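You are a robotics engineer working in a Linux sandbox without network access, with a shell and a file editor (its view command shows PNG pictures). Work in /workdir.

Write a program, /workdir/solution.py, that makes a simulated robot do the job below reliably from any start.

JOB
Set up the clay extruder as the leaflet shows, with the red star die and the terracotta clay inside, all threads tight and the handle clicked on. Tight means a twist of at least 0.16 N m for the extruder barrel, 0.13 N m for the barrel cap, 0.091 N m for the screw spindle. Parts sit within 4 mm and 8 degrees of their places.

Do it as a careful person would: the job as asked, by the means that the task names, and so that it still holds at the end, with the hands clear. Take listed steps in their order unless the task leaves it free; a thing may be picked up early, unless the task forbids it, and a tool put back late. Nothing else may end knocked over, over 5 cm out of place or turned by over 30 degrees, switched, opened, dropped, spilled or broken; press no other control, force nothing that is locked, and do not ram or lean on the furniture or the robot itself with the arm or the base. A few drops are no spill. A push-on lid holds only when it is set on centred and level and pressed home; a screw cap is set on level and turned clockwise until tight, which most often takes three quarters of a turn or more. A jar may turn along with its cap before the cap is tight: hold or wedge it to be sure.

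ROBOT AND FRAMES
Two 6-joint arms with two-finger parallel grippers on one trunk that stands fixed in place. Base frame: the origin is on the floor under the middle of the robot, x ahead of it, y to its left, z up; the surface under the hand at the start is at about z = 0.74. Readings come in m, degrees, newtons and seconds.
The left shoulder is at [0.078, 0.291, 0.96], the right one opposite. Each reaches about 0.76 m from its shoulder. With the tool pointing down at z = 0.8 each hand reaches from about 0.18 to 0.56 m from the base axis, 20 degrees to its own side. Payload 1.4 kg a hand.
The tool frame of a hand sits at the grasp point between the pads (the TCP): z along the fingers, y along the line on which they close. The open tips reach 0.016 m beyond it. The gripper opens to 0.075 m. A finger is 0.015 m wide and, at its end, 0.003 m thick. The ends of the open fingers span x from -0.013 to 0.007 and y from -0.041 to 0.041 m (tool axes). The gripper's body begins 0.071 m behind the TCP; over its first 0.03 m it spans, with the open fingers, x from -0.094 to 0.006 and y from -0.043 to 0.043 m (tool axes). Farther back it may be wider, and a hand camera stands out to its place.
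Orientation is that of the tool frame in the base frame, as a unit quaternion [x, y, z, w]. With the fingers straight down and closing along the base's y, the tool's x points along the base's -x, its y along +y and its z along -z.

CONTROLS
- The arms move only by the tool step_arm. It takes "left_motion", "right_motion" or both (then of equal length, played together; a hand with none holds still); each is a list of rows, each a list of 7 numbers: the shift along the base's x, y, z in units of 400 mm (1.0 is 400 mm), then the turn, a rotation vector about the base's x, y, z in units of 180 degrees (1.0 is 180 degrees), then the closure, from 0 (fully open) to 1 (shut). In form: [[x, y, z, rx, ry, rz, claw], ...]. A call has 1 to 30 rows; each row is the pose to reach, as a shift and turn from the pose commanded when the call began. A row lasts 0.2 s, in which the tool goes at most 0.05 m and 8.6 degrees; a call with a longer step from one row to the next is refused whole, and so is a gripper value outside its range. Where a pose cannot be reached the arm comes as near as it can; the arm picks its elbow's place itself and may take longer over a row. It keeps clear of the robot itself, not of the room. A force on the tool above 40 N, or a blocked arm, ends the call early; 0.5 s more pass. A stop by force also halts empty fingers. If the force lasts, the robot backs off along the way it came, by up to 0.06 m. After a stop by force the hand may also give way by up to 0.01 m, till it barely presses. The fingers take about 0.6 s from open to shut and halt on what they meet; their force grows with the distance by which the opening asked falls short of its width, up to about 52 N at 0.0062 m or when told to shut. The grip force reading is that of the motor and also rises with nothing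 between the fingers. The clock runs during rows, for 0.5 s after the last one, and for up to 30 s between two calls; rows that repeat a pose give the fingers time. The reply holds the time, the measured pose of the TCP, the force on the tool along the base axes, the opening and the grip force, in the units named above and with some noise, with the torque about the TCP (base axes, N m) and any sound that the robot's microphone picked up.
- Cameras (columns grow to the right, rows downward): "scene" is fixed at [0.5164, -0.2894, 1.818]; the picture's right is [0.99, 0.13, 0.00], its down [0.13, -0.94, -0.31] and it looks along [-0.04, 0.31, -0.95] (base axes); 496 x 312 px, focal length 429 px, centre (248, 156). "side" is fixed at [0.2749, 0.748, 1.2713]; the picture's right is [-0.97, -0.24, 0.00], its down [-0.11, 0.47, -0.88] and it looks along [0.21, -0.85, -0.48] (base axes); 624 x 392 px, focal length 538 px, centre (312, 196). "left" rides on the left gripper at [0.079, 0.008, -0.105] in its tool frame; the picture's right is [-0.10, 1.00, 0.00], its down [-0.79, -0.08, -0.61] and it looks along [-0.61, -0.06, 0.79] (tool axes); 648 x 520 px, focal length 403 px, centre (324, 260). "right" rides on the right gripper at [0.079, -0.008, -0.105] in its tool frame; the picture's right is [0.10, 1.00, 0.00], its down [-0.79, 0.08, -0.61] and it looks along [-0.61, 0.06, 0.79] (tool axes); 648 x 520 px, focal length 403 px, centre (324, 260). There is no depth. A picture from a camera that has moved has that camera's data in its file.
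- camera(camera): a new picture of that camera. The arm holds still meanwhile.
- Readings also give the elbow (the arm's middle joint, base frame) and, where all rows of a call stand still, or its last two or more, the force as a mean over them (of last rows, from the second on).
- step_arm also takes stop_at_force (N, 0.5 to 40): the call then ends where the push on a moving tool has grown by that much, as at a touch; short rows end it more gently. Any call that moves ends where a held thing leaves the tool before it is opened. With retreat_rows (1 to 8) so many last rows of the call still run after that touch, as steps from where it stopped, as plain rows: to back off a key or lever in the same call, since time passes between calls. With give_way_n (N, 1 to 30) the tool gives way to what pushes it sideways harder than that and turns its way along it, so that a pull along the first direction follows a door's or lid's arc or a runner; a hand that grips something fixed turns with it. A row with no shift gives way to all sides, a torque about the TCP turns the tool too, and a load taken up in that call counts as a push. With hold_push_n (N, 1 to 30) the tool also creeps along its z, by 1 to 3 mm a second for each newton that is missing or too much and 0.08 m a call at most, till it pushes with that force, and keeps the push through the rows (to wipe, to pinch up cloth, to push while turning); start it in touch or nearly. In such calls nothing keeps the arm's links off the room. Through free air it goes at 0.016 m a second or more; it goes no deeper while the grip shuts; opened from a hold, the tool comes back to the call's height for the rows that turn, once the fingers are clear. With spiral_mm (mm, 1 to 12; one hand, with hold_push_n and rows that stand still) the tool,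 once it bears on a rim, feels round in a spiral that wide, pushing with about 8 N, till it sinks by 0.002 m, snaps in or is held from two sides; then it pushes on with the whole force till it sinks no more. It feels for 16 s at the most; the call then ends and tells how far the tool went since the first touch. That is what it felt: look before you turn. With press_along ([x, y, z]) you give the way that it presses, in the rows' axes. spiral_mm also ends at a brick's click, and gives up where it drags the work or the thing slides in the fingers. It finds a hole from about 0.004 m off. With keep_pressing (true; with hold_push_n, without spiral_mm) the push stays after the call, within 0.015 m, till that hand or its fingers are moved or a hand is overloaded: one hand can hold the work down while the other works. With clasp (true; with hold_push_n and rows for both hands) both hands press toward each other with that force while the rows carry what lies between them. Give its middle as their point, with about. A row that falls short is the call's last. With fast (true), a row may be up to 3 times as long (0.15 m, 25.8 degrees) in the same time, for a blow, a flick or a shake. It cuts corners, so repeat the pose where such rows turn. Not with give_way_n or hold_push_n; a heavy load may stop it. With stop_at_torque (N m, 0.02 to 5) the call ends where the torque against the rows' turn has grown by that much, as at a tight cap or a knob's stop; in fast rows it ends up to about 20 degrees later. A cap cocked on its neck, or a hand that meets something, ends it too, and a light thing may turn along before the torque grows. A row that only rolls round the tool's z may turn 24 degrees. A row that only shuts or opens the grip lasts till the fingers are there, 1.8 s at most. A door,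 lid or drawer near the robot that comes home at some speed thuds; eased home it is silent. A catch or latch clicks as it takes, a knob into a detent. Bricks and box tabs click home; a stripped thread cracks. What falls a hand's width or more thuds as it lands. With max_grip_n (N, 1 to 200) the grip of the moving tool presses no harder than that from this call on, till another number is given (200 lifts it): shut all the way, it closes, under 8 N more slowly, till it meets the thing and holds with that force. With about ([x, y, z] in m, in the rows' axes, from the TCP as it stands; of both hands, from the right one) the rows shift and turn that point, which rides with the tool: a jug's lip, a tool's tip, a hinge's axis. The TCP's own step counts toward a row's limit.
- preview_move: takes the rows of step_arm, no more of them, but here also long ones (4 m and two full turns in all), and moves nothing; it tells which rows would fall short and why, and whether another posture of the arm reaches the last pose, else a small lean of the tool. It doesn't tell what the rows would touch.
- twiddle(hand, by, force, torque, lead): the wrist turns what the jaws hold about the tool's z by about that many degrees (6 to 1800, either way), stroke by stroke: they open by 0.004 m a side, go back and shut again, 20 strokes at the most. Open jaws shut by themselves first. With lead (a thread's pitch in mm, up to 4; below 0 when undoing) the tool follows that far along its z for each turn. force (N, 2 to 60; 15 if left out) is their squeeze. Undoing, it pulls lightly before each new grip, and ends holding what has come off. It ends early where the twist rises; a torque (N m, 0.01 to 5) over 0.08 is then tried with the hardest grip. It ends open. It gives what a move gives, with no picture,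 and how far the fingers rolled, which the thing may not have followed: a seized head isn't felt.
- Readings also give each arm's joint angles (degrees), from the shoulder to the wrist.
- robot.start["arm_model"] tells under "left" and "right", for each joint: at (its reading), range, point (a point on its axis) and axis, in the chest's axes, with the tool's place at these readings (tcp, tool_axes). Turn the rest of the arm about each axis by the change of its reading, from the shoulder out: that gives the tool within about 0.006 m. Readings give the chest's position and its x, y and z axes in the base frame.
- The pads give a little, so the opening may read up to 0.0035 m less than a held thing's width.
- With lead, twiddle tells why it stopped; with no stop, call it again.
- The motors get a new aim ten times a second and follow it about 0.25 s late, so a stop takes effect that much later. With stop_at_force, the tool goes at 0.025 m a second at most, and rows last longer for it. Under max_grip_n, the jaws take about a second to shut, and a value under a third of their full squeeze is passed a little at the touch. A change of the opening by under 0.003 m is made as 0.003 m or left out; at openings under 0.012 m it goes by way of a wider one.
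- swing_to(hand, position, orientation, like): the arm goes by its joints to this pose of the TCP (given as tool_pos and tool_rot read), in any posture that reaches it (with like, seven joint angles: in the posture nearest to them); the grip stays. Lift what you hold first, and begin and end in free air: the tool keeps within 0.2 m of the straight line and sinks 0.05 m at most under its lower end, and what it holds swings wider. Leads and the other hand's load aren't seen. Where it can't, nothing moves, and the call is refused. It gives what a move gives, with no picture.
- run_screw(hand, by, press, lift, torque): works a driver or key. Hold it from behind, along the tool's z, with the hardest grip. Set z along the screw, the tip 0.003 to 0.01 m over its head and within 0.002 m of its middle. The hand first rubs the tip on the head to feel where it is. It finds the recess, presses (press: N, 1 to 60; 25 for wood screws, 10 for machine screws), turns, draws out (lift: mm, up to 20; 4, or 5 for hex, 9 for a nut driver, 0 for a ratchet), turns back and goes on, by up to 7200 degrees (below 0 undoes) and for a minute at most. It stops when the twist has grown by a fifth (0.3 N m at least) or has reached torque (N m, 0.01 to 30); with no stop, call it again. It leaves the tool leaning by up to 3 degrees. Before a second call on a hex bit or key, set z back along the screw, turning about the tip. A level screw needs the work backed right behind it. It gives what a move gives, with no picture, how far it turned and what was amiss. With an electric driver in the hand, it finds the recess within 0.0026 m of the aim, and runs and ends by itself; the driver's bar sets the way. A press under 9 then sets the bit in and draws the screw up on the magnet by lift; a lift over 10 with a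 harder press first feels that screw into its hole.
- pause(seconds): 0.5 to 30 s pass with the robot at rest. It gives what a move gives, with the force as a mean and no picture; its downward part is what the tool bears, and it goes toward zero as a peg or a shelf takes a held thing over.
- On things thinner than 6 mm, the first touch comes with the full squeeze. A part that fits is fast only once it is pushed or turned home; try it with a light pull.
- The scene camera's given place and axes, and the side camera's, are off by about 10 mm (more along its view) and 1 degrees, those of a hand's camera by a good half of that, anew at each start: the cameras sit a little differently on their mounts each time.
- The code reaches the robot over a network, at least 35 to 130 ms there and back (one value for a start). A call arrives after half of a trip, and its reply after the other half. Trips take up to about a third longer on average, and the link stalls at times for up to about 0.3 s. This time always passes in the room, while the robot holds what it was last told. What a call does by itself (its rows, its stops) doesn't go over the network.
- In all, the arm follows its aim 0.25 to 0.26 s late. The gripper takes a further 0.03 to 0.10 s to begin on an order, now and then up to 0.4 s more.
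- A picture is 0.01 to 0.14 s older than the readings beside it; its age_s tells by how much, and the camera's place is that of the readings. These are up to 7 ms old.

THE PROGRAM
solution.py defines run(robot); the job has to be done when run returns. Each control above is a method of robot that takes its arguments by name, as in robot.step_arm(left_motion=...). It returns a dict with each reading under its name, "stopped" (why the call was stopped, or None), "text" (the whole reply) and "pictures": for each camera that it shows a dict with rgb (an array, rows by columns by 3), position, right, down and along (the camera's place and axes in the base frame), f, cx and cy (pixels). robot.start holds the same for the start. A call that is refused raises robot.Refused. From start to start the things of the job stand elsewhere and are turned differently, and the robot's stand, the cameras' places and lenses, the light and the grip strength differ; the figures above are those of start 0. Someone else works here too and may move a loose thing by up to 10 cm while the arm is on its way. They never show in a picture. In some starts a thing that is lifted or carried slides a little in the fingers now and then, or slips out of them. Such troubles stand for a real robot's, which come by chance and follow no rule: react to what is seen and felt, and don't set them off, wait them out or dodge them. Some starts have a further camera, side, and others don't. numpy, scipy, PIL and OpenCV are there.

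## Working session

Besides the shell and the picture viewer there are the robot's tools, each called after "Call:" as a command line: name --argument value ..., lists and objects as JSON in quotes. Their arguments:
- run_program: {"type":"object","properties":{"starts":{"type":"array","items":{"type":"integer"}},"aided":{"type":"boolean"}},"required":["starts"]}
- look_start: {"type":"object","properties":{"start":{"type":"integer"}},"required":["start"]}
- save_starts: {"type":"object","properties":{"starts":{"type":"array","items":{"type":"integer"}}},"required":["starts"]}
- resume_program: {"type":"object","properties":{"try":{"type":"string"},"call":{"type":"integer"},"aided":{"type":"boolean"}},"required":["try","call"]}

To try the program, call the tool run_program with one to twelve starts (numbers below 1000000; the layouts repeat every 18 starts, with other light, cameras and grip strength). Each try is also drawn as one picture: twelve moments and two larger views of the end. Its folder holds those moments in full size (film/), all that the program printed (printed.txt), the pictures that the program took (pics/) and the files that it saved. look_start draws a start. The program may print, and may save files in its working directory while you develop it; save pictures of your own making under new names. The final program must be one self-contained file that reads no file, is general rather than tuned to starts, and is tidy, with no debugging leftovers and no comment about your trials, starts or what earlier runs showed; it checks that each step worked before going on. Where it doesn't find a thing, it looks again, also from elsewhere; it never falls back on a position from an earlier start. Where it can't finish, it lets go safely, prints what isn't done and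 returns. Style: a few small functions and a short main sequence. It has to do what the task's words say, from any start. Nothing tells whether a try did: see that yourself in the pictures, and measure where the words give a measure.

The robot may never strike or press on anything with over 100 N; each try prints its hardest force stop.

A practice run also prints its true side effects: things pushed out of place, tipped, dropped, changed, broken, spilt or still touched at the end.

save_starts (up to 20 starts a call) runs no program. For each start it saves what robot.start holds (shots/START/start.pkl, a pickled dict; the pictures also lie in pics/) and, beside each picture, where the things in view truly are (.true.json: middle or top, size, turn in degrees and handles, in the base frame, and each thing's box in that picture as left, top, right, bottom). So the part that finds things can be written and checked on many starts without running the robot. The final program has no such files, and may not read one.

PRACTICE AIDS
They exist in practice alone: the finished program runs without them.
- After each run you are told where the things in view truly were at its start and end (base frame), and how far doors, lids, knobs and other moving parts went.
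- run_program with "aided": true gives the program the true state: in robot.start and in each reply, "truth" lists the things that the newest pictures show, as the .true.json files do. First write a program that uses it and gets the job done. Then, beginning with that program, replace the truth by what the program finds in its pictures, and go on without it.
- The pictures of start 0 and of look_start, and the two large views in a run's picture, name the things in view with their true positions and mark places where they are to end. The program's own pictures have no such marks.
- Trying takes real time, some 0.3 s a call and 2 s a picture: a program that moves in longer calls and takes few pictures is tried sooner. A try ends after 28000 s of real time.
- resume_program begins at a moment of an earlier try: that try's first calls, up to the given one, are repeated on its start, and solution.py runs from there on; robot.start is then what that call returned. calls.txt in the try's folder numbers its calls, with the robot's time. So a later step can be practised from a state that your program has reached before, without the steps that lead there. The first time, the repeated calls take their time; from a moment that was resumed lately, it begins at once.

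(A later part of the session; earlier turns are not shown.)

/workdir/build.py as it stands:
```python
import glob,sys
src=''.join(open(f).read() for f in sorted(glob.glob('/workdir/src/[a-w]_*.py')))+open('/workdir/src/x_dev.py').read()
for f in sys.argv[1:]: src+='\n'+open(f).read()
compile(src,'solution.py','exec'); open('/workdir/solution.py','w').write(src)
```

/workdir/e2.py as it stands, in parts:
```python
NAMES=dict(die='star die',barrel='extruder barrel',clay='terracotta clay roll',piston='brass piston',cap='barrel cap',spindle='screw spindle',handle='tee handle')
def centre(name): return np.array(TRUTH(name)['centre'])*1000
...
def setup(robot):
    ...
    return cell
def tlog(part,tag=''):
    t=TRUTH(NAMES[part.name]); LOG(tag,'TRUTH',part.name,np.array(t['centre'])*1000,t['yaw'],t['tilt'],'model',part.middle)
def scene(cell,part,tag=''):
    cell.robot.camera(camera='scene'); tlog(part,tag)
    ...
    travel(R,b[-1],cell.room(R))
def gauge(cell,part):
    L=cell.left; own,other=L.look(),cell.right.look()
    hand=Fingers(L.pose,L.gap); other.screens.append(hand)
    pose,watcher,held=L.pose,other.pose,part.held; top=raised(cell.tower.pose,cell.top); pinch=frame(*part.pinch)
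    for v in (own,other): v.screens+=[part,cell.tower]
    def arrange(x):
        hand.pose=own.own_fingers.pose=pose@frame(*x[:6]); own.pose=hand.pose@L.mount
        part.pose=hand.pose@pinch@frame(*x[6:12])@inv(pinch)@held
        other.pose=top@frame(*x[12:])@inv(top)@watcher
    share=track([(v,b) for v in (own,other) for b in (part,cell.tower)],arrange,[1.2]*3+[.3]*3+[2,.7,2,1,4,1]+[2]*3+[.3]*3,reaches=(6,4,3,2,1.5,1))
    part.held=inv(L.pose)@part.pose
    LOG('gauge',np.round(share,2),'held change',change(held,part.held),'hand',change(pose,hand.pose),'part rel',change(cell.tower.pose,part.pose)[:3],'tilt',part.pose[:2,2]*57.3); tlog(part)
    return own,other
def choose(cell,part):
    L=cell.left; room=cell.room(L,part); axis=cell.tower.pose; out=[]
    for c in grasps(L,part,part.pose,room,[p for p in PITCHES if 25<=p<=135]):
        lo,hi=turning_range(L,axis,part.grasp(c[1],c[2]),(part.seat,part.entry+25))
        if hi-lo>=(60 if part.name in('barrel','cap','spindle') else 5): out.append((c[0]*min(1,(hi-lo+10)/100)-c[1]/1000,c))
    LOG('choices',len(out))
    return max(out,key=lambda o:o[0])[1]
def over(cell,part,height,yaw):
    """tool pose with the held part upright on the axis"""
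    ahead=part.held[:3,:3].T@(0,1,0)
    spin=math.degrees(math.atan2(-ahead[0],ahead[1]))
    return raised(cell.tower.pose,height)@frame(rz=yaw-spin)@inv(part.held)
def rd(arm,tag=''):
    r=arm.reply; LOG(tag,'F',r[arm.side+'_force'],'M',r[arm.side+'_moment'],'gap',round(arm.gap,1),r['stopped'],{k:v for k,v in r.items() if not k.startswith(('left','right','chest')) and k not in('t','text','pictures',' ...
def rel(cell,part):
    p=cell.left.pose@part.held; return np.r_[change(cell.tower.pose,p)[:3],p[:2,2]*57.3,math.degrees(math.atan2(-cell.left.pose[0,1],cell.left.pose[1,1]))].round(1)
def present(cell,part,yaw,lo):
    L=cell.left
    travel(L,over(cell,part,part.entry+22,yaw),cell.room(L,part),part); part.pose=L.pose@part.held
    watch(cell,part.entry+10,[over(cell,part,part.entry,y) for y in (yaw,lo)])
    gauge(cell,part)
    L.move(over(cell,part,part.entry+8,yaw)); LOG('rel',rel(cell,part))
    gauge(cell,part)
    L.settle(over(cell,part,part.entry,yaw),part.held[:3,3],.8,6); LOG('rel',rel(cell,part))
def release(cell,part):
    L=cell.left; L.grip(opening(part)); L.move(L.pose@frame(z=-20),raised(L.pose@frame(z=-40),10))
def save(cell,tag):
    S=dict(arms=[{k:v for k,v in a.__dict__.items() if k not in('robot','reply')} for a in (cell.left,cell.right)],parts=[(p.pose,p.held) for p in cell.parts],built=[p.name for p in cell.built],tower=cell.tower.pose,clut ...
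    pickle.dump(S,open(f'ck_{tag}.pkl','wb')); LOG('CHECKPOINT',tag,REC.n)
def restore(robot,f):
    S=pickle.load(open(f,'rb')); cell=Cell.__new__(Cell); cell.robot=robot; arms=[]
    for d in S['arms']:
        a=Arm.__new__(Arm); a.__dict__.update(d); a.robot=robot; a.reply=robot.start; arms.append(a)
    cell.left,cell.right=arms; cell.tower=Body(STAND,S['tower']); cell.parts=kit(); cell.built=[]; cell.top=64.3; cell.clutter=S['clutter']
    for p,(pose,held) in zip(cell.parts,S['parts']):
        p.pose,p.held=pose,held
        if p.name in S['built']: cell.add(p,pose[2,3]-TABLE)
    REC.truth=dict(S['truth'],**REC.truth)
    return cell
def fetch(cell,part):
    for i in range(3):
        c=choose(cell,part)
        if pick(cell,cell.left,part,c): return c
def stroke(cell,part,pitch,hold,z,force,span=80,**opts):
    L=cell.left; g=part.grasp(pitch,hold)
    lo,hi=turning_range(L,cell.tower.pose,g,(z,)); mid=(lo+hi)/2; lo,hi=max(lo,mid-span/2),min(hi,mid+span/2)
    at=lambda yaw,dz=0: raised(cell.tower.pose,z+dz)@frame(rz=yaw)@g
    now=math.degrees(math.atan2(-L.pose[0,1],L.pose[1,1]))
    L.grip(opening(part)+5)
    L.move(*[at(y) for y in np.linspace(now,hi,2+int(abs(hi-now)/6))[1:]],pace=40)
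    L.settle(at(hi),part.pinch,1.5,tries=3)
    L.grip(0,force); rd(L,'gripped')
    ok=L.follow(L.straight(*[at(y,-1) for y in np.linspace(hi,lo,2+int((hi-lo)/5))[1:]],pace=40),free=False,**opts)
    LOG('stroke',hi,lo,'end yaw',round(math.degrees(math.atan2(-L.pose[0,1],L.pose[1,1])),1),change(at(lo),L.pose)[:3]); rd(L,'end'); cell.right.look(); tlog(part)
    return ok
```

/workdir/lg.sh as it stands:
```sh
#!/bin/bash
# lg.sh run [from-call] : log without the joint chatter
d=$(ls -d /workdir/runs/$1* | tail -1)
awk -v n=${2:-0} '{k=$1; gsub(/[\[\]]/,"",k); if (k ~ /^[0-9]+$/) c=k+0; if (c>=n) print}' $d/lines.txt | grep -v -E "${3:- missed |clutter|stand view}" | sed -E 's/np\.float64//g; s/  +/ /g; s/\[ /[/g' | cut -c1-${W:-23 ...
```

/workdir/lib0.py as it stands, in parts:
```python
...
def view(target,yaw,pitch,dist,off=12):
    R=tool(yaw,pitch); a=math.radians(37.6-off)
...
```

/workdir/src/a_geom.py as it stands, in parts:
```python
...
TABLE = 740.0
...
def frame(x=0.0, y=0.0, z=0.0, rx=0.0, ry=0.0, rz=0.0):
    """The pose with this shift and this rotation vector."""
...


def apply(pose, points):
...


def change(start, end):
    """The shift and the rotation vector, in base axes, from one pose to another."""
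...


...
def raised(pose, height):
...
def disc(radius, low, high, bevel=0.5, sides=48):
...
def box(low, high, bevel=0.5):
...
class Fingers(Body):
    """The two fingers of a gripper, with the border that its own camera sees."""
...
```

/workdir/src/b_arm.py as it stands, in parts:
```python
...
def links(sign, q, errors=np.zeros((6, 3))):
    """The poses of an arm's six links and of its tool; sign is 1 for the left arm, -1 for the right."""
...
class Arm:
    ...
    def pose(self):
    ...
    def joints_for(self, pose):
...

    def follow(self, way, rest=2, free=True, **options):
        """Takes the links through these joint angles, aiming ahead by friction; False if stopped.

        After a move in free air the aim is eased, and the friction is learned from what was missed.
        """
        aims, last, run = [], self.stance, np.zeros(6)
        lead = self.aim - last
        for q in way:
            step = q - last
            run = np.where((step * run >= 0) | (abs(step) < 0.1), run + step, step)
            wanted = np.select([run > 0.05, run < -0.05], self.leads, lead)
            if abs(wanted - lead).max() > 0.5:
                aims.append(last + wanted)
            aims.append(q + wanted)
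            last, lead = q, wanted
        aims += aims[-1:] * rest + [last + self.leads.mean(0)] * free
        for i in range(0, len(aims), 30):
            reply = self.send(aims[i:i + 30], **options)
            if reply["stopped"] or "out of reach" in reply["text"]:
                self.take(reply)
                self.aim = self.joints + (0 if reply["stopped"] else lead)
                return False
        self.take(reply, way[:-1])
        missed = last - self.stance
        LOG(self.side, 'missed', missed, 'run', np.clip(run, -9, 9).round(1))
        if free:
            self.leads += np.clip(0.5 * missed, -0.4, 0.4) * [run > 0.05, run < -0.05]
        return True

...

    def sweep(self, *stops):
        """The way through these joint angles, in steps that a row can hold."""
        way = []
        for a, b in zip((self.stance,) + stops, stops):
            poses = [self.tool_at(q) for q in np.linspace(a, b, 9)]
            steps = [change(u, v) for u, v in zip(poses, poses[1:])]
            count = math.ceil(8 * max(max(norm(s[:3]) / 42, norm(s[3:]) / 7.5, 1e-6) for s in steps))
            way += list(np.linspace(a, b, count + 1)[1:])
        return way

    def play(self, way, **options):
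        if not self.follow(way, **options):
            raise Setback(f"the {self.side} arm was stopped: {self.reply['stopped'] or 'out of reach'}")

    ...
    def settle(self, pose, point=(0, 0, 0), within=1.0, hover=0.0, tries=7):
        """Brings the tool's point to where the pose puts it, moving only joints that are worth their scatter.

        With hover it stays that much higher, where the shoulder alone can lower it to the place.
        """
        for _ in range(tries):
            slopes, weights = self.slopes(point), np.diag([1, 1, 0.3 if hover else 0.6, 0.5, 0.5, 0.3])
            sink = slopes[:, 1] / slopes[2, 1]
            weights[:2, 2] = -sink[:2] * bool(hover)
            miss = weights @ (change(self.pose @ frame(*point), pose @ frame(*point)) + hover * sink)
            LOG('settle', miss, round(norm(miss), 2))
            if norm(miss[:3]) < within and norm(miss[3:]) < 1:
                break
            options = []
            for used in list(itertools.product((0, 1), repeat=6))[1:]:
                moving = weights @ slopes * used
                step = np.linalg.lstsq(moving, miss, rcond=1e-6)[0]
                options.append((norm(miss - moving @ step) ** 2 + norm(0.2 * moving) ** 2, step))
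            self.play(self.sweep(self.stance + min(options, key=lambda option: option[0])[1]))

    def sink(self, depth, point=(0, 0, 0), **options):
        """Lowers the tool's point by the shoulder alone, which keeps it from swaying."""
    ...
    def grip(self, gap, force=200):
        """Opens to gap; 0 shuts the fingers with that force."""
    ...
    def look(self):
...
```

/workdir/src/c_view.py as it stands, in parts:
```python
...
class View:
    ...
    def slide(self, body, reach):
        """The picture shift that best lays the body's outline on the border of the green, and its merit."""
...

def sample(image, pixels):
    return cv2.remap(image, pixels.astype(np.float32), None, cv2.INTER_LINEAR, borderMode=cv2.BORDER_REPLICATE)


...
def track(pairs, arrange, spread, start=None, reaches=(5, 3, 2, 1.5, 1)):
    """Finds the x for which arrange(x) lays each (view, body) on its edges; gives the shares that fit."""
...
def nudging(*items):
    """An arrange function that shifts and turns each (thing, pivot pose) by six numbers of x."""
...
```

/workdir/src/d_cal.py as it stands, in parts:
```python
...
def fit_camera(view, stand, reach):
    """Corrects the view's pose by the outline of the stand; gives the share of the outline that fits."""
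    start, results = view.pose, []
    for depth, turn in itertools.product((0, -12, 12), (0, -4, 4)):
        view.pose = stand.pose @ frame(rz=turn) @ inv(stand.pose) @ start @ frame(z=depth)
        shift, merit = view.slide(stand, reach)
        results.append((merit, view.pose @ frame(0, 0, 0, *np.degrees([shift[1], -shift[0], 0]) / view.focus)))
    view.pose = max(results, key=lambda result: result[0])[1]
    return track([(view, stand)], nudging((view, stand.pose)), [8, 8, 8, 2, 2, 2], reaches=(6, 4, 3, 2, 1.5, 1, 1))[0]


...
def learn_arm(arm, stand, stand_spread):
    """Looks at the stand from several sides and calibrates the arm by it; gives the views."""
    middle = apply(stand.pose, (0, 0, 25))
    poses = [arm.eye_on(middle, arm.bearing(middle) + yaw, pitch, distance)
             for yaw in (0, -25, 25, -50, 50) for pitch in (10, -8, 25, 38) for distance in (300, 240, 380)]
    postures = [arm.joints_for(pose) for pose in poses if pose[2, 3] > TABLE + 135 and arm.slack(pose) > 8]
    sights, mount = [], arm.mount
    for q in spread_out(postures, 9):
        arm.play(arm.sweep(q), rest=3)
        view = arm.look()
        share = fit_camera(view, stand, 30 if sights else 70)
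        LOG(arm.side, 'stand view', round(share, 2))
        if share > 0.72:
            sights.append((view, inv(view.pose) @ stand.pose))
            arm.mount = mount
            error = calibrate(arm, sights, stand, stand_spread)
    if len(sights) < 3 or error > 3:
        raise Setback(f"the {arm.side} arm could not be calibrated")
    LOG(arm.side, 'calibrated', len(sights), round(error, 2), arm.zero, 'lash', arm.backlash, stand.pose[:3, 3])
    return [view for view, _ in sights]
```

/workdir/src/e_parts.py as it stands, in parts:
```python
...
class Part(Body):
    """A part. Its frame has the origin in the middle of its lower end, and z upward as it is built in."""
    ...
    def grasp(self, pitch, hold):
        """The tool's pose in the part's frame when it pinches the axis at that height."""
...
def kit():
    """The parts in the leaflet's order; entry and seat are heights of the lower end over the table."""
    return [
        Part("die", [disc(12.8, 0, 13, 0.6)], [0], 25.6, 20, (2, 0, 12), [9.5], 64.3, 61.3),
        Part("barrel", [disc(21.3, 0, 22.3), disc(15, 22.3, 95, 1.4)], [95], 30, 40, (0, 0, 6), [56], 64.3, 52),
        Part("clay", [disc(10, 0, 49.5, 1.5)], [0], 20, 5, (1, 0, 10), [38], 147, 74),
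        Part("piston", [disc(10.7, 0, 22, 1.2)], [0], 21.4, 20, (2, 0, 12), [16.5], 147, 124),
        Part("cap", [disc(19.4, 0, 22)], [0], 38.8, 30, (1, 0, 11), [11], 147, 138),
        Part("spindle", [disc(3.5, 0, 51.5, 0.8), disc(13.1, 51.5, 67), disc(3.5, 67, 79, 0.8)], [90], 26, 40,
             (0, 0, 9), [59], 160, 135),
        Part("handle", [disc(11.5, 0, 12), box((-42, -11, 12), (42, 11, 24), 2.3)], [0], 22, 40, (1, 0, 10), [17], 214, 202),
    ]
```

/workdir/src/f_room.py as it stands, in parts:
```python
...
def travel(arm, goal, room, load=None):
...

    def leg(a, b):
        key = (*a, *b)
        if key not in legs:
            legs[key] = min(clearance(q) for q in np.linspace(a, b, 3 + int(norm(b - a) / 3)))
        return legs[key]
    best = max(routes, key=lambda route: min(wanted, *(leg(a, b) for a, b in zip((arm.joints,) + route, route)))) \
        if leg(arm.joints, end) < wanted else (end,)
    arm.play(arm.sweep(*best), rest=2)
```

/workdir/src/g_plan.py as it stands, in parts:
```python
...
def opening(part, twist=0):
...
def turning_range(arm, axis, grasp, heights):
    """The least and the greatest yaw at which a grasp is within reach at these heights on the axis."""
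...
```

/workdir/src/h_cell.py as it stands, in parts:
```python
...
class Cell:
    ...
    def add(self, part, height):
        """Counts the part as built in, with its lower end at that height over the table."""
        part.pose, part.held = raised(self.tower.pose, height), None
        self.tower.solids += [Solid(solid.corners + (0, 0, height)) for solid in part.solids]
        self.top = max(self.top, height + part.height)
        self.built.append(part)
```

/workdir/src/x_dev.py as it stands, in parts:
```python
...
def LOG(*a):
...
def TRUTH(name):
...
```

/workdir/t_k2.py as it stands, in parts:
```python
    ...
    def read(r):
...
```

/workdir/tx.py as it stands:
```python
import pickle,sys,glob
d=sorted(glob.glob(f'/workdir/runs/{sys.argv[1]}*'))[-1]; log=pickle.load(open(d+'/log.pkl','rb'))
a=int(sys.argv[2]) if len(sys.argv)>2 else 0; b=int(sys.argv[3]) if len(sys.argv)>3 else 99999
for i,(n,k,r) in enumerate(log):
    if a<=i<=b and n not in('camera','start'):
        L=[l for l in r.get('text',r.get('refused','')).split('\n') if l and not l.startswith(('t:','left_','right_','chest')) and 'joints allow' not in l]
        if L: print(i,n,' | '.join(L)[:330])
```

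View /workdir/v/a.png

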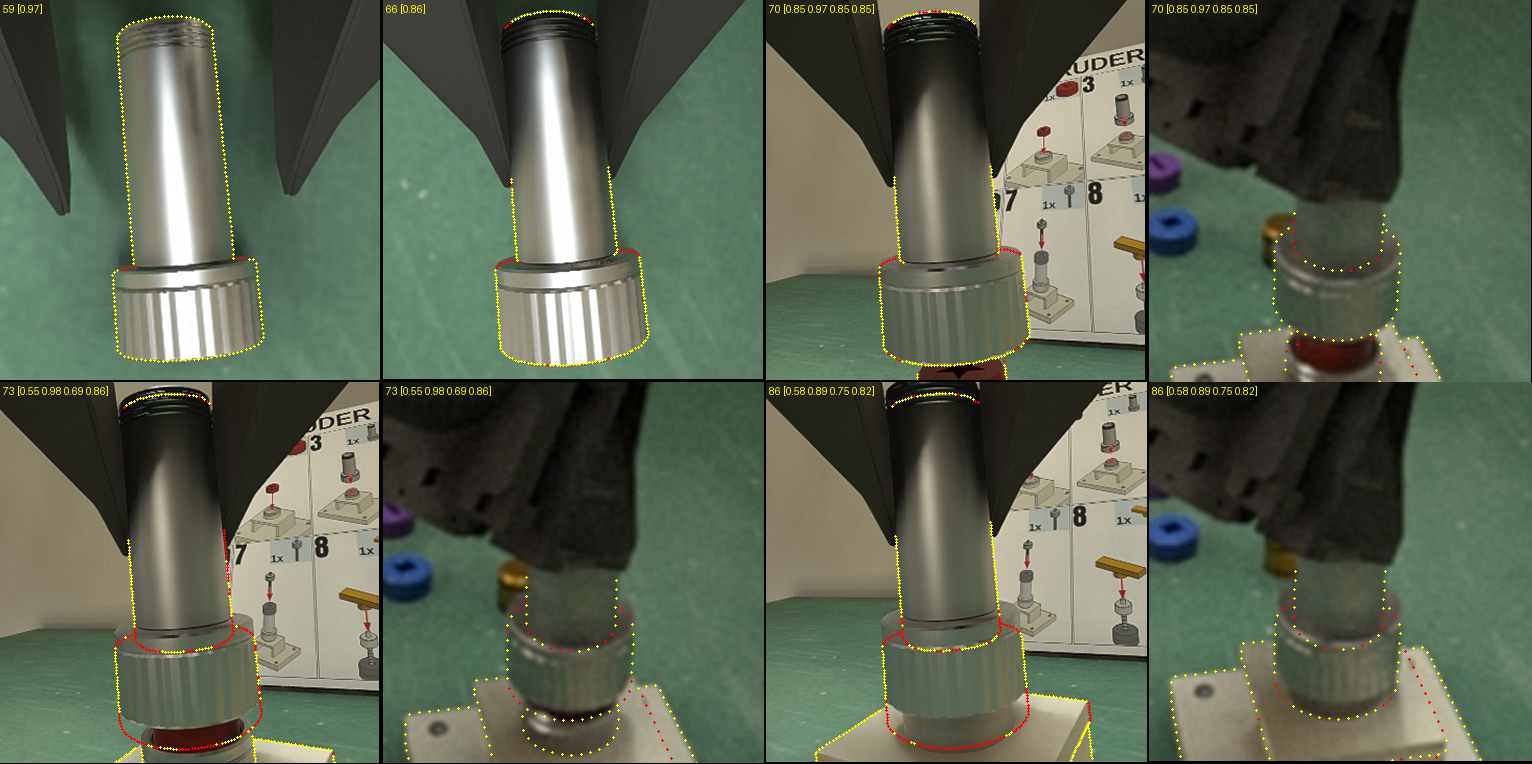

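```bash
cd /workdir; python3 - <<'E'
s=open('src/e_parts.py').read()
a=s.index('        Part("die"')
s=s[:a]+'''        Part("die", [disc(12.8, 0, 13, 0.6)], [0], 25.6, 20, (2, 0, 12), [9.5], 64.3, 61.5),
        Part("barrel", [disc(21.3, 0, 22.3), disc(15, 22.3, 95, 1.4)], [95], 30, 45, (0, 0, 6), [56], 64.3, 57),
        Part("clay", [disc(10, 0, 49.5, 1.5)], [0], 20, 5, (1, 0, 10), [39], 152, 74.5),
        Part("piston", [disc(10.7, 0, 22, 1.2)], [0], 21.4, 20, (2, 0, 12), [17.5], 152, 124),
        Part("cap", [disc(19.4, 0, 22)], [0], 38.8, 45, (1, 0, 9), [12], 152, 138),
        Part("spindle", [disc(3.5, 0, 51.5, 0.8), disc(13.1, 51.5, 67), disc(3.5, 67, 79, 0.8)], [90], 26, 45,
             (0, 0, 9), [59], 160, 135),
        Part("handle", [disc(11.5, 0, 12), box((-42, -11, 12), (42, 11, 24), 2.3)], [0], 22, 45, (1, 0, 10), [17], 214, 202),
    ]


'''
open('src/e_parts.py','w').write(s)
s=open('src/c_view.py').read()
s=s.replace('''

def sample(image''','''
    def turn_onto(self, body, reach):
        """Turns the camera so that the body's outline lies on the border of the green; gives the merit."""
        shift, merit = self.slide(body, reach)
        self.pose = self.pose @ frame(0, 0, 0, *np.degrees([shift[1], -shift[0], 0]) / self.focus)
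        return merit


def sample(image''')
open('src/c_view.py','w').write(s)
s=open('src/d_cal.py').read()
s=s.replace('''        shift, merit = view.slide(stand, reach)
        results.append((merit, view.pose @ frame(0, 0, 0, *np.degrees([shift[1], -shift[0], 0]) / view.focus)))
''','''        results.append((view.turn_onto(stand, reach), view.pose))
''')
open('src/d_cal.py','w').write(s)
s=open('e2.py').read()
a=s.index("def gauge("); b=s.index("def choose(")
s=s[:a]+'''def gauge(cell,part):
    L,tower=cell.left,cell.tower; own,other=L.look(),cell.right.look()
    other.screens.append(Fingers(L.pose,L.gap)); part.pose=L.pose@part.held; held=part.held; t0=tower.pose
    other.turn_onto(tower,12)
    for v in (own,other): v.screens+=[part,tower]
    arrange=nudging((part,L.pose@frame(*part.pinch)),(tower,tower.pose),(other,raised(tower.pose,cell.top)))
    share=track([(v,b) for v in (own,other) for b in (part,tower)],arrange,[1.5,.7,1.5,1,3,1]+[2,2,2,0,0,1]+[3]*3+[.4]*3,reaches=(5,4,3,2,1.5,1))
    part.held=inv(L.pose)@part.pose
    LOG('gauge',np.round(share,2),'held change',change(held,part.held).round(1),'tower',change(t0,tower.pose)[[0,1,2,5]].round(1),'rel',rel(cell,part)); tlog(part,cell=cell)
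def measure(cell,part,height):
    """the released part's height on the tower"""
    L,tower=cell.left,cell.tower; own,other=L.look(),cell.right.look(); t0=tower.pose
    other.screens.append(Fingers(L.pose,L.gap)); other.turn_onto(tower,12)
    for v in (own,other): v.screens+=[part,tower]
    move=nudging((tower,tower.pose),(other,raised(tower.pose,cell.top)))
    def arrange(x):
        move(x[:12]); part.pose=tower.pose@frame(z=height)@frame(*x[12:])
    share=track([(v,b) for v in (own,other) for b in (part,tower)],arrange,[2,2,2,0,0,1]+[3]*3+[.4]*3+[1,1,2,1,1,0],reaches=(5,4,3,2,1.5,1))
    local=change(np.eye(4),inv(tower.pose)@part.pose)
    LOG('measure',np.round(share,2),'tower',change(t0,tower.pose)[[0,1,2,5]].round(1),'part',local.round(1)); tlog(part,cell=cell)
    return local[2]
'''+s[b:]
a=s.index("def tlog("); b=s.index("def scene(")
s=s[:a]+'''def tlog(part,tag='',cell=None):
    t=TRUTH(NAMES[part.name]); st=TRUTH('extruder stand')
    if cell: LOG('   TRUTH',part.name,(centre(t['name'])-centre('extruder stand')+(2.5,0,33-part.height/2)).round(1),t['yaw'],t['tilt'],'stand',centre('extruder stand')[:2],st['yaw'])
    else: LOG(tag,'TRUTH',part.name,np.array(t['centre'])*1000,t['yaw'],t['tilt'],'model',part.middle)
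'''+s[b:]
s=s.replace("return raised(cell.tower.pose,height)@frame(rz=yaw-spin)@inv(part.held)","return on_axis(cell,height,yaw-spin)@inv(part.held)")
a=s.index("def stroke(")
s=s[:a]+'''def on_axis(cell,height,yaw=0): return frame(*apply(cell.tower.pose,(0,0,height)),rz=yaw)
def heading(pose): return math.degrees(math.atan2(-pose[0,1],pose[1,1]))
def yaws(cell,grasp,heights,span):
    lo,hi=turning_range(cell.left,on_axis(cell,0),grasp,heights); mid=(lo+hi)/2
    return max(lo,mid-span/2),min(hi,mid+span/2)
def arc(L,cell,grasp,z,a,b,step=6): return [L.joints_for(on_axis(cell,z,y)@grasp) for y in np.linspace(a,b,2+int(abs(b-a)/step))[1:]]
def stroke(cell,part,g,z,span=90,press=5,tq=.13):
    L=cell.left; lo,hi=yaws(cell,g,(z,),span)
    L.grip(opening(part)+5)
    L.play(arc(L,cell,g,z,heading(L.pose),hi,7.5))
    L.settle(on_axis(cell,z,hi)@g,part.pinch,1.5,tries=3)
    L.grip(0,part.force); gap=L.gap
    ok=L.follow(arc(L,cell,g,z-press,hi,lo),rest=1,free=False,stop_at_torque=tq); r=L.reply; h=heading(L.pose)
    if ok and r['left_moment'][2]>.33: ok=False
    cell.right.look(); t=TRUTH(NAMES[part.name]); st=TRUTH('extruder stand')
    LOG('stroke',hi,round(h,1),change(on_axis(cell,z,h)@g,L.pose)[:3].round(1),'gap',round(gap,1),round(L.gap,1),'F',r['left_force'],'Mz',r['left_moment'][2],bool(r['stopped']),'z',round(t['centre'][2]*1000-740-part.height/2,1),t['yaw'],t['tilt'],'stand',centre('extruder stand')[:2],st['yaw'])
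    return ok,hi-h
def tighten(cell,part,g,z,limit):
    L=cell.left; lo,hi=yaws(cell,g,(z,),40)
    L.grip(opening(part)+5); L.play(arc(L,cell,g,z,heading(L.pose),hi,7.5)); L.settle(on_axis(cell,z,hi)@g,part.pinch,1,tries=4); L.grip(0,200)
    for yaw in np.arange(hi-3,lo,-3):
        L.follow([L.joints_for(on_axis(cell,z-7,yaw)@g)],rest=1,free=False); r=L.reply
        cell.right.look(); t=TRUTH(NAMES[part.name]); st=TRUTH('extruder stand')
        LOG('tighten',yaw,round(heading(L.pose),1),change(on_axis(cell,z,yaw)@g,L.pose)[:3].round(1),'F',r['left_force'],'M',r['left_moment'],t['yaw'],'stand',centre('extruder stand')[:2],st['yaw'])
        if r['left_moment'][2]>limit: return True
def lower(cell,part,yaw,goal):
    L=cell.left
    for i in range(12):
        z=rel(cell,part)[2]
        if z>part.entry-5: L.sink(min(z-goal+3,z-part.entry+7),free=False)
        else: L.move(over(cell,part,max(goal-3,z-8),yaw),pace=4,free=False)
        LOG('lower',rel(cell,part),L.reply['left_force'])
        if rel(cell,part)[2]>z-1.5 or rel(cell,part)[2]<goal: break
def install(cell,part,goal,span=0):
    L=cell.left; c=fetch(cell,part)
    lo,hi=yaws(cell,part.grasp(c[1],c[2]),(part.seat,part.entry+25),span)
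    present(cell,part,hi,lo); lower(cell,part,hi,goal); gauge(cell,part)
    return c,lo,hi
def screw(cell,part,c,lo,hi,pitch,hold,count,limit):
    L=cell.left; z=rel(cell,part)[2]
    L.follow(arc(L,cell,inv(over(cell,part,0,0))[:0] if 0 else inv(on_axis(cell,0))@over(cell,part,0,0),z-5,hi,lo),rest=1,free=False); LOG('first',rel(cell,part)); rd(L)
    L.grip(opening(part)+5); z=measure(cell,part,rel(cell,part)[2]); g=part.grasp(pitch,hold)
    L.move(on_axis(cell,z,heading(L.pose))@g)
    for k in range(count):
        ok,turned=stroke(cell,part,g,z); z-=turned/360*2
        if not ok:
            save(cell,part.name+'tight')
            if tighten(cell,part,g,z,limit): break
        if k%5==4: L.grip(opening(part)+5); z=measure(cell,part,z)
    release(cell,part); cell.add(part,measure(cell,part,z)); save(cell,part.name)
'''
open('e2.py','w').write(s)
s=open('src/h_cell.py').read()
s=s.replace("part.pose, part.held = raised(self.tower.pose, height), None","part.pose, part.held, part.seat = raised(self.tower.pose, height), None, height")
open('src/h_cell.py','w').write(s)
s=open('e2.py').read()
s=s.replace("built=[p.name for p in cell.built]","built={p.name:p.seat for p in cell.built}").replace("cell.add(p,pose[2,3]-TABLE)","cell.add(p,S['built'][p.name])")
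open('e2.py','w').write(s)
E
cat > m3.py <<'E'
def main(robot):
    t0=time.time()
    cell=setup(robot); L,R=cell.left,cell.right
    die,barrel,clay,piston,cap,spindle,handle=cell.parts
    install(cell,die,die.seat); release(cell,die); cell.add(die,measure(cell,die,die.seat))
    screw(cell,barrel,*install(cell,barrel,60,70),45,70,20,.45); LOG('REAL',time.time()-t0)
    install(cell,clay,128); release(cell,clay); R.look(); tlog(clay,cell=cell); cell.add(clay,clay.seat); save(cell,'clay')
    install(cell,piston,141); release(cell,piston); R.look(); tlog(piston,cell=cell); cell.add(piston,piston.seat); save(cell,'piston')
    screw(cell,cap,*install(cell,cap,138,70),40,12,20,.42); LOG('REAL',time.time()-t0)
E
python3 build.py e2.py m3.py
```

```text
(no output)
```

Call:
run_program --starts '[8]' --aided true

```text
start 8: the program ran to its end; ended at 253 s after 140 calls; force stops 0; side effects: ex barrel is still touched; picture: runs/018_start8/film.png
truly, at the start (base frame, m): star die middle [0.629, 0.277, 0.746], turned -128.0 degrees; terracotta clay roll middle [0.346, 0.474, 0.765], turned 73.0 degrees; brass piston middle [0.476, 0.454, 0.751], turned -164.0 degrees; extruder barrel middle [0.286, 0.316, 0.759], turned -114.0 degrees; barrel cap middle [0.448, 0.073, 0.751], turned 119.0 degrees; screw spindle middle [0.588, 0.167, 0.753], turned -178.0 degrees; tee handle middle [0.615, 0.101, 0.752], turned 150.0 degrees; stamper channel middle [0.43, -0.291, 0.762], turned -86.0 degrees; stamper cradle middle [0.445, -0.5, 0.755], turned -90.0 degrees; letter a block middle [0.505, -0.32, 0.754], turned 86.0 degrees; letter e block middle [0.505, -0.26, 0.754], turned -90.0 degrees; square die middle [0.425, 0.48, 0.746],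 turned -70.0 degrees; extruder stand middle [0.462, 0.3, 0.773], turned -90.0 degrees; strap die middle [0.425, 0.54, 0.746], turned -70.0 degrees; spindle block middle [0.5, 0.175, 0.755], turned -90.0 degrees
truly, at the end (base frame, m): star die middle [0.46, 0.3, 0.808], turned -102.0 degrees; terracotta clay roll middle [0.346, 0.474, 0.765], turned 73.0 degrees; brass piston middle [0.476, 0.454, 0.751], turned -164.0 degrees; extruder barrel middle [0.46, 0.3, 0.849], turned 11.0 degrees; barrel cap middle [0.448, 0.073, 0.751], turned 119.0 degrees; screw spindle middle [0.588, 0.167, 0.753], turned -178.0 degrees; tee handle middle [0.615, 0.101, 0.752], turned 150.0 degrees; extruder stand middle [0.463, 0.3, 0.773], turned -90.0 degrees; spindle block middle [0.5, 0.175, 0.755], turned -90.0 degrees; square die middle [0.425, 0.48, 0.746], turned -70.0 degrees; strap die middle [0.425, 0.54, 0.746], turned -70.0 degrees; extruder leaflet middle [0.791, 0.292, 0.873], turned -85.0 degrees; letter e block middle [0.505, -0.26, 0.754], turned -90.0 degrees; stamper channel middle [0.43, -0.291, 0.762], turned -86.0 degrees
 956, in stroke
    ok=L.follow(arc(L,cell,g,z-press,hi,lo),rest=1,free=False,stop_at_torque=tq); r=L.reply; h=heading(L.pose)
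  File "solution.py", line 265, in follow
    reply = self.send(aims[i:i + 30], **options)
  File "solution.py", line 244, in send
    reply = self.robot.step_arm(**{self.side + "_motion": rows}, **options)
  File "solution.py", line 769, in call
    try: r = getattr(s.r, name)(**k)
             ~~~~~~~~~~~~~~~~~~^^^^^
           ~~~~~~~~~~~~^^
Refused: row 2 steps farther than a row can; nothing moved
```

```bash
cd /workdir; ./lg.sh 018 41 ' missed |settle|CHECK|^ |miss |held vs' ; python3 tx.py 018 | cut -c1-200 | head -8
```

```text
[41] watch [120. 89. 40. 350.]
[44] gauge [1. 0.84 1. 0.88] held change [-0.6 0.1 1.2 0.1 -0.6 -0. ] tower [0.6 0.1 1. 0.1] rel [-0.5 2.1 84.2 -0.5 0. -0. ]
[44] TRUTH die [0.5 2. 85.5] -102.0 2 stand [462. 300.] -90.0
[45] rel [-1.6 0.7 70.7 0.4 0.1 0.1]
[47] gauge [1. 0.88 1. 0.88] held change [-0.2 0.2 -0. -0.1 -0.3 0. ] tower [-0.1 -1.1 -0.1 -0.2] rel [-1.3 2.1 70.9 0.1 -0. 0.1]
[47] TRUTH die [-0.5 2. 72.5] -101.0 1 stand [462. 300.] -90.0
[48] rel [2.3 -0.1 70.2 -0.6 0.7 -0.2]
[49] lower [-0.7 0.3 59.4 0.9 0.7 -0.1] [-5.0, -0.8, 3.1]
[51] gauge [1. 0.88 0.33 0.87] held change [-0.2 -0.1 0.1 -0.1 -1.3 0.1] tower [0.2 0. -0.9 0.1] rel [-0.6 0.1 60.2 -0.4 0.5 -0.1]
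[51] TRUTH die [-1.5 0. 62.5] -101.0 0 stand [463. 300.] -90.0
[55] measure [0.97 0.88 1. 0.86] tower [-0. 0. 1.3 0. ] part [-0.6 0.2 60. 0.1 -0.1 -0. ]
[55] TRUTH die [-1.5 0. 61.5] -102.0 0 stand [463. 300.] -90.0
[55] choices 16
[55] pick barrel left 1.0 60 56 0
[58] pregrasp fit [(0.9248826291079812)] [-4.99 -0.96 -1.67 0. -0. -0.38]
[62] gap 29.4 43.6 [0.49 0.22 0.44 0.35 -0.39 0.79]
[64] held fit [(0.8256410256410256)] [0.39 -0.09 -1.06 -0.2 0.72 0.34] gap 29.4
[64] TRUTH barrel [285. 313. 802.] -130.0 94 model [280.45 312.14 800.64]
[65] watch [120. 74. 30. 450.]
[68] gauge [0.87 0.33 0.78 0.81] held change [-0. 0.4 0.8 -0.1 -1.3 -0. ] tower [-2.7 0.5 2.4 0.1] rel [-1.8 2.3 78.8 0.2 -0.9 35.1]
[68] TRUTH barrel [-1.5 -1. 80.5] -145.0 1 stand [463. 300.] -90.0
[69] rel [-0.6 0.6 71.9 0.2 -0. 35.2]
[71] gauge [0.87 0.96 0.88 0.81] held change [0.2 -0.1 -0.1 -0. 0. -0.1] tower [0.3 2.4 -0.3 0.5] rel [-1. -2. 72.2 0.2 0. 35.2]
[71] TRUTH barrel [-0.5 -2. 74.5] -145.0 0 stand [463. 300.] -90.0
[77] rel [2.5 -0.6 71. -1.1 -0.2 36.9]
[78] lower [-1. -2. 60.3 0.3 -0.4 36.7] [-3.3, 1.2, 3.7]
[79] lower [-1. -1.8 60.3 0.3 -0.4 36.7] [-4.6, 2.3, 4.7]
[81] gauge [0.87 0.87 0.92 0.82] held change [-0.2 -0.6 -0.7 0.1 1.5 -0.4] tower [-0.2 -2. -0.8 0.2] rel [-0.8 -0.6 61.6 1.3 0.8 36.7]
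[81] TRUTH barrel [0.5 0. 62.5] -142.0 0 stand [462. 300.] -90.0
[82] first [1.6 -1.3 61.5 -0.9 0.3 -34.9]
[82] F [-6.9, -3.4, 2.8] M [-0.11, -0.13, 0.13] gap 29.2 None {}
[85] measure [0.9 0.9 0.95 0.8 ] tower [0.4 -1.3 1.1 -0.5] part [-0.5 0.2 61.4 0.5 0.1 -0. ]
[85] TRUTH barrel [-0.5 0. 62.5] 146.0 0 stand [463. 300.] -90.0
[94] stroke 45.0 38.5 [0.3 1.2 0.7] gap 28.7 28.7 F [-5.1, 2.1, -0.4] Mz -0.16 True z 62.5 142.0 0 stand [462. 300.] -90.0
[103] tighten 17.0 18.9 [2.5 3.2 2.5] F [-0.8, -2.9, 7.7] M [-0.26, 0.18, 0.16] 138.0 stand [463. 300.] -90.0
[105] tighten 14.0 16.0 [3. 3. 1.8] F [-4.4, -2.1, 12.0] M [-0.2, 0.02, 0.19] 135.0 stand [463. 300.] -90.0
[107] tighten 11.0 12.5 [2.9 3. 1.7] F [-5.7, -2.7, 12.3] M [-0.14, 0.11, 0.15] 131.0 stand [463. 300.] -90.0
[109] tighten 8.0 8.9 [2.3 2.7 1.8] F [-3.5, -2.1, 11.4] M [-0.06, 0.3, 0.18] 128.0 stand [463. 300.] -90.0
[111] tighten 5.0 6.1 [2.8 2.5 2. ] F [-4.6, -2.8, 11.1] M [-0.11, 0.05, 0.17] 125.0 stand [463. 300.] -90.0
[113] tighten 2.0 2.8 [2.5 2.7 1.8] F [-5.1, -1.6, 11.4] M [0.03, 0.17, 0.17] 122.0 stand [463. 300.] -90.0
[115] tighten -1.0 -0.2 [2.6 2.4 1.8] F [-5.4, -1.6, 12.2] M [0.04, 0.09, 0.16] 119.0 stand [463. 300.] -90.0
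[117] tighten -4.0 -3.3 [2.4 2.1 1.7] F [-5.9, -1.1, 12.5] M [0.08, 0.15, 0.18] 116.0 stand [463. 300.] -90.0
[119] tighten -7.0 -5.7 [2.2 1.7 1.9] F [-9.1, -1.2, 6.1] M [-0.05, 0.1, 0.14] 113.0 stand [463. 300.] -90.0
[121] tighten -10.0 -8.9 [2.4 1.4 1.9] F [-10.8, -2.5, 5.8] M [-0.01, 0.13, 0.15] 110.0 stand [463. 300.] -90.0
[123] tighten -13.0 -12.1 [2.5 1.3 2. ] F [-10.3, -2.3, 4.2] M [0.0, -0.09, 0.19] 107.0 stand [463. 300.] -90.0
[125] tighten -16.0 -15.4 [2.6 1.1 2. ] F [-11.2, -1.7, 5.3] M [0.04, -0.08, 0.17] 104.0 stand [463. 300.] -90.0
[127] tighten -19.0 -18.2 [2.6 1. 2.1] F [-9.7, -2.0, 4.7] M [0.08, 0.09, 0.16] 101.0 stand [463. 300.] -90.0
[133] stroke 45.0 -43.2 [0.4 2.1 0.4] gap 29.2 29.2 F [-6.6, -3.8, 1.5] Mz 0.15 False z 61.5 11.0 0 stand [463. 300.] -90.0
[140] Traceback (most recent call last):
Refused: row 2 steps farther than a row can; nothing moved

93 step_arm stopped in row 4 (left hand): the torque grew by the amount asked; the commanded pose is now the measured one
140 step_arm row 2 steps farther than a row can; nothing moved
```

```bash
cd /workdir; python3 - <<'E'
s=open('src/b_arm.py').read()
a=s.index("    def sweep(self"); b=s.index("    def play(self")
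s=s[:a]+s[b:]
s=s.replace('''    def follow(self''','''    def spaced(self, aims):
        """The aims, with as many between them as the longest step of a row calls for."""
        rows = []
        for a, b in zip([self.aim, *aims], aims):
            count, excess = 1, 2
            while excess > 1:
                poses = [links(self.sign, q)[-1] for q in np.linspace(a, b, count + 1)]
                excess = max(max(norm(step[:3]) / 48, norm(step[3:]) / 8.4) for step in map(change, poses, poses[1:]))
                count = math.ceil(count * max(excess, 1))
            rows += list(np.linspace(a, b, count + 1)[1:])
        return rows

    def follow(self''')
s=s.replace("        aims += aims[-1:] * rest + [last + self.leads.mean(0)] * free\n","        aims = self.spaced(aims + aims[-1:] * rest + [last + self.leads.mean(0)] * free)\n")
s=s.replace("self.play(self.sweep(self.stance + min(options, key=lambda option: option[0])[1]))","self.play([self.stance + min(options, key=lambda option: option[0])[1]])")
open('src/b_arm.py','w').write(s)
s=open('src/d_cal.py').read(); s=s.replace("arm.play(arm.sweep(q), rest=3)","arm.play([q])"); open('src/d_cal.py','w').write(s)
s=open('src/f_room.py').read(); s=s.replace("arm.play(arm.sweep(*best), rest=2)","arm.play(best)"); open('src/f_room.py','w').write(s)
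s=open('e2.py').read()
import re
s=re.sub(r"(\w)\.sweep\((\w\.home)\)",r"[\2]",s)
s=s.replace("press=5,tq=.13","press=5,tq=.25")
s=s.replace("""    cell.right.look(); t=TRUTH(NAMES[part.name]); st=TRUTH('extruder stand')
    LOG('stroke',""","""    if not ok: cell.right.look()
    t=TRUTH(NAMES[part.name]); st=TRUTH('extruder stand')
    LOG('stroke',""")
s=s.replace("""        cell.right.look(); t=TRUTH(NAMES[part.name]); st=TRUTH('extruder stand')
        LOG('tighten',""","""        t=TRUTH(NAMES[part.name]); st=TRUTH('extruder stand')
        LOG('tighten',""")
s=s.replace("""    L.grip(0,part.force); gap=L.gap
    ok=L.follow(arc(L,cell,g,z-press,hi,lo),""","""    L.grip(0,part.force); gap=L.gap
    ok=L.follow(arc(L,cell,g,z-press,hi,lo,7),""")
open('e2.py','w').write(s)
s=open('src/x_dev.py').read()
s=s.replace("            try: r = getattr(s.r, name)(**k)\n","            t0 = time.time()\n            try: r = getattr(s.r, name)(**k); r['real'] = (t0, time.time())\n")
open('src/x_dev.py','w').write(s)
s=open('e2.py').read(); s=s.replace("not in('t','text',","not in('t','real','text',"); open('e2.py','w').write(s)
E
grep -n "sweep" -r src e2.py; python3 build.py e2.py m3.py
```

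```text
(no output)
```

Call:
run_program --starts '[8,26]' --aided true

```text
start 8: the program ran to its end; ended at 597 s after 291 calls; force stops 0; side effects: none; picture: runs/019_start8/film.png
truly, at the start (base frame, m): star die middle [0.629, 0.277, 0.746], turned -128.0 degrees; terracotta clay roll middle [0.346, 0.474, 0.765], turned 73.0 degrees; brass piston middle [0.476, 0.454, 0.751], turned -164.0 degrees; extruder barrel middle [0.286, 0.316, 0.759], turned -114.0 degrees; barrel cap middle [0.448, 0.073, 0.751], turned 119.0 degrees; screw spindle middle [0.588, 0.167, 0.753], turned -178.0 degrees; tee handle middle [0.615, 0.101, 0.752], turned 150.0 degrees; stamper channel middle [0.43, -0.291, 0.762], turned -86.0 degrees; stamper cradle middle [0.445, -0.5, 0.755], turned -90.0 degrees; letter a block middle [0.505, -0.32, 0.754], turned 86.0 degrees; letter e block middle [0.505, -0.26, 0.754], turned -90.0 degrees; square die middle [0.425, 0.48, 0.746], turned -70.0 degrees; extruder stand middle [0.462, 0.3, 0.773], turned -90.0 degrees; strap die middle [0.425, 0.54, 0.746], turned -70.0 degrees; spindle block middle [0.5, 0.175, 0.755], turned -90.0 degrees
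truly, at the end (base frame, m): star die middle [0.461, 0.301, 0.808], turned -36.0 degrees; terracotta clay roll middle [0.462, 0.3, 0.84], turned 0.0 degrees; brass piston middle [0.461, 0.3, 0.876], turned -95.0 degrees; extruder barrel middle [0.461, 0.301, 0.844], turned -147.0 degrees; barrel cap middle [0.448, 0.073, 0.751], turned 119.0 degrees; screw spindle middle [0.588, 0.167, 0.753], turned -178.0 degrees; tee handle middle [0.615, 0.101, 0.752], turned 150.0 degrees; spindle block middle [0.5, 0.175, 0.755], turned -90.0 degrees; extruder stand middle [0.463, 0.301, 0.773], turned -91.0 degrees; square die middle [0.425, 0.48, 0.746], turned -70.0 degrees; extruder leaflet middle [0.791, 0.292, 0.873], turned -85.0 degrees; strap die middle [0.425, 0.54, 0.746], turned -70.0 degrees; letter e block middle [0.505, -0.26, 0.754], turned -90.0 degrees
 ~~~~~~~^^^^^^^^^^^^^^^^^
  File "solution.py", line 982, in install
    L=cell.left; c=fetch(cell,part)
                   ~~~~~^^^^^^^^^^^
  File "solution.py", line 946, in fetch
    if pick(cell,cell.left,part,c): return c
       ~~~~^^^^^^^^^^^^^^^^^^^^^^^
  File "solution.py", line 848, in pick
    travel(arm,raised(part.pose@offset,RISE),cell.room(arm))
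    ~~~~~~^^^^^^^^^^^^^^^^^^^^^^^^^^^^^^^^^^^^^^^^^^^^^^^^^^
  File "solution.py", line 677, in travel
    arm.play(best)
    ~~~~~~~~^^^^^^
  File "solution.py", line 294, in play
    raise Setback(f"the {self.side} arm was stopped: {self.reply['stopped'] or 'out of reach'}")
<run_path>.Setback: the left arm was stopped: out of reach

start 26: the program ran to its end; ended at 52 s after 24 calls; force stops 0; side effects: none; picture: runs/019_start26/film.png
truly, at the start (base frame, m): star die middle [0.629, 0.277, 0.746], turned -128.0 degrees; terracotta clay roll middle [0.346, 0.474, 0.765], turned 73.0 degrees; brass piston middle [0.476, 0.454, 0.751], turned -164.0 degrees; extruder barrel middle [0.286, 0.316, 0.759], turned -114.0 degrees; barrel cap middle [0.448, 0.073, 0.751], turned 119.0 degrees; screw spindle middle [0.588, 0.167, 0.753], turned -178.0 degrees; tee handle middle [0.615, 0.101, 0.752], turned 150.0 degrees; stamper channel middle [0.43, -0.291, 0.762], turned -86.0 degrees; stamper cradle middle [0.445, -0.5, 0.755], turned -90.0 degrees; letter a block middle [0.505, -0.32, 0.754], turned 86.0 degrees; letter e block middle [0.505, -0.26, 0.754], turned -90.0 degrees; strap die middle [0.425, 0.54, 0.746], turned -70.0 degrees; square die middle [0.425, 0.48, 0.746], turned -70.0 degrees; extruder stand middle [0.462, 0.3, 0.773], turned -90.0 degrees
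truly, at the end (base frame, m): star die middle [0.629, 0.277, 0.746], turned -128.0 degrees; terracotta clay roll middle [0.346, 0.474, 0.765], turned 73.0 degrees; brass piston middle [0.476, 0.454, 0.751], turned -164.0 degrees; extruder barrel middle [0.286, 0.316, 0.759], turned -114.0 degrees; barrel cap middle [0.448, 0.073, 0.751], turned 119.0 degrees; screw spindle middle [0.588, 0.167, 0.753], turned -178.0 degrees; tee handle middle [0.615, 0.101, 0.752], turned 150.0 degrees; spindle block middle [0.5, 0.175, 0.755], turned -90.0 degrees; extruder stand middle [0.462, 0.3, 0.773], turned -90.0 degrees; square die middle [0.425, 0.48, 0.746], turned -70.0 degrees; strap die middle [0.425, 0.54, 0.746], turned -70.0 degrees; letter e block middle [0.505, -0.26, 0.754], turned -90.0 degrees; extruder leaflet middle [0.791, 0.292, 0.873], turned -85.0 degrees; stamper channel middle [0.43, -0.291, 0.762], turned -86.0 degrees; letter a block middle [0.505, -0.32, 0.754], turned 86.0 degrees
Traceback (most recent call last):
  File "solution.py", line 805, in run
    try: main(REC)
         ~~~~^^^^^
  File "solution.py", line 1001, in main
    cell=setup(robot); L,R=cell.left,cell.right
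  File "solution.py", line 827, in setup
    learn_arm(R,cell.tower,[.01,.01,.01]); R.play([R.home])
    ~~~~~~~~~^^^^^^^^^^^^^^^^^^^^^^^^^^^^
  File "solution.py", line 550, in learn_arm
    raise Setback(f"the {arm.side} arm could not be calibrated")
<run_path>.Setback: the right arm could not be calibrated
```

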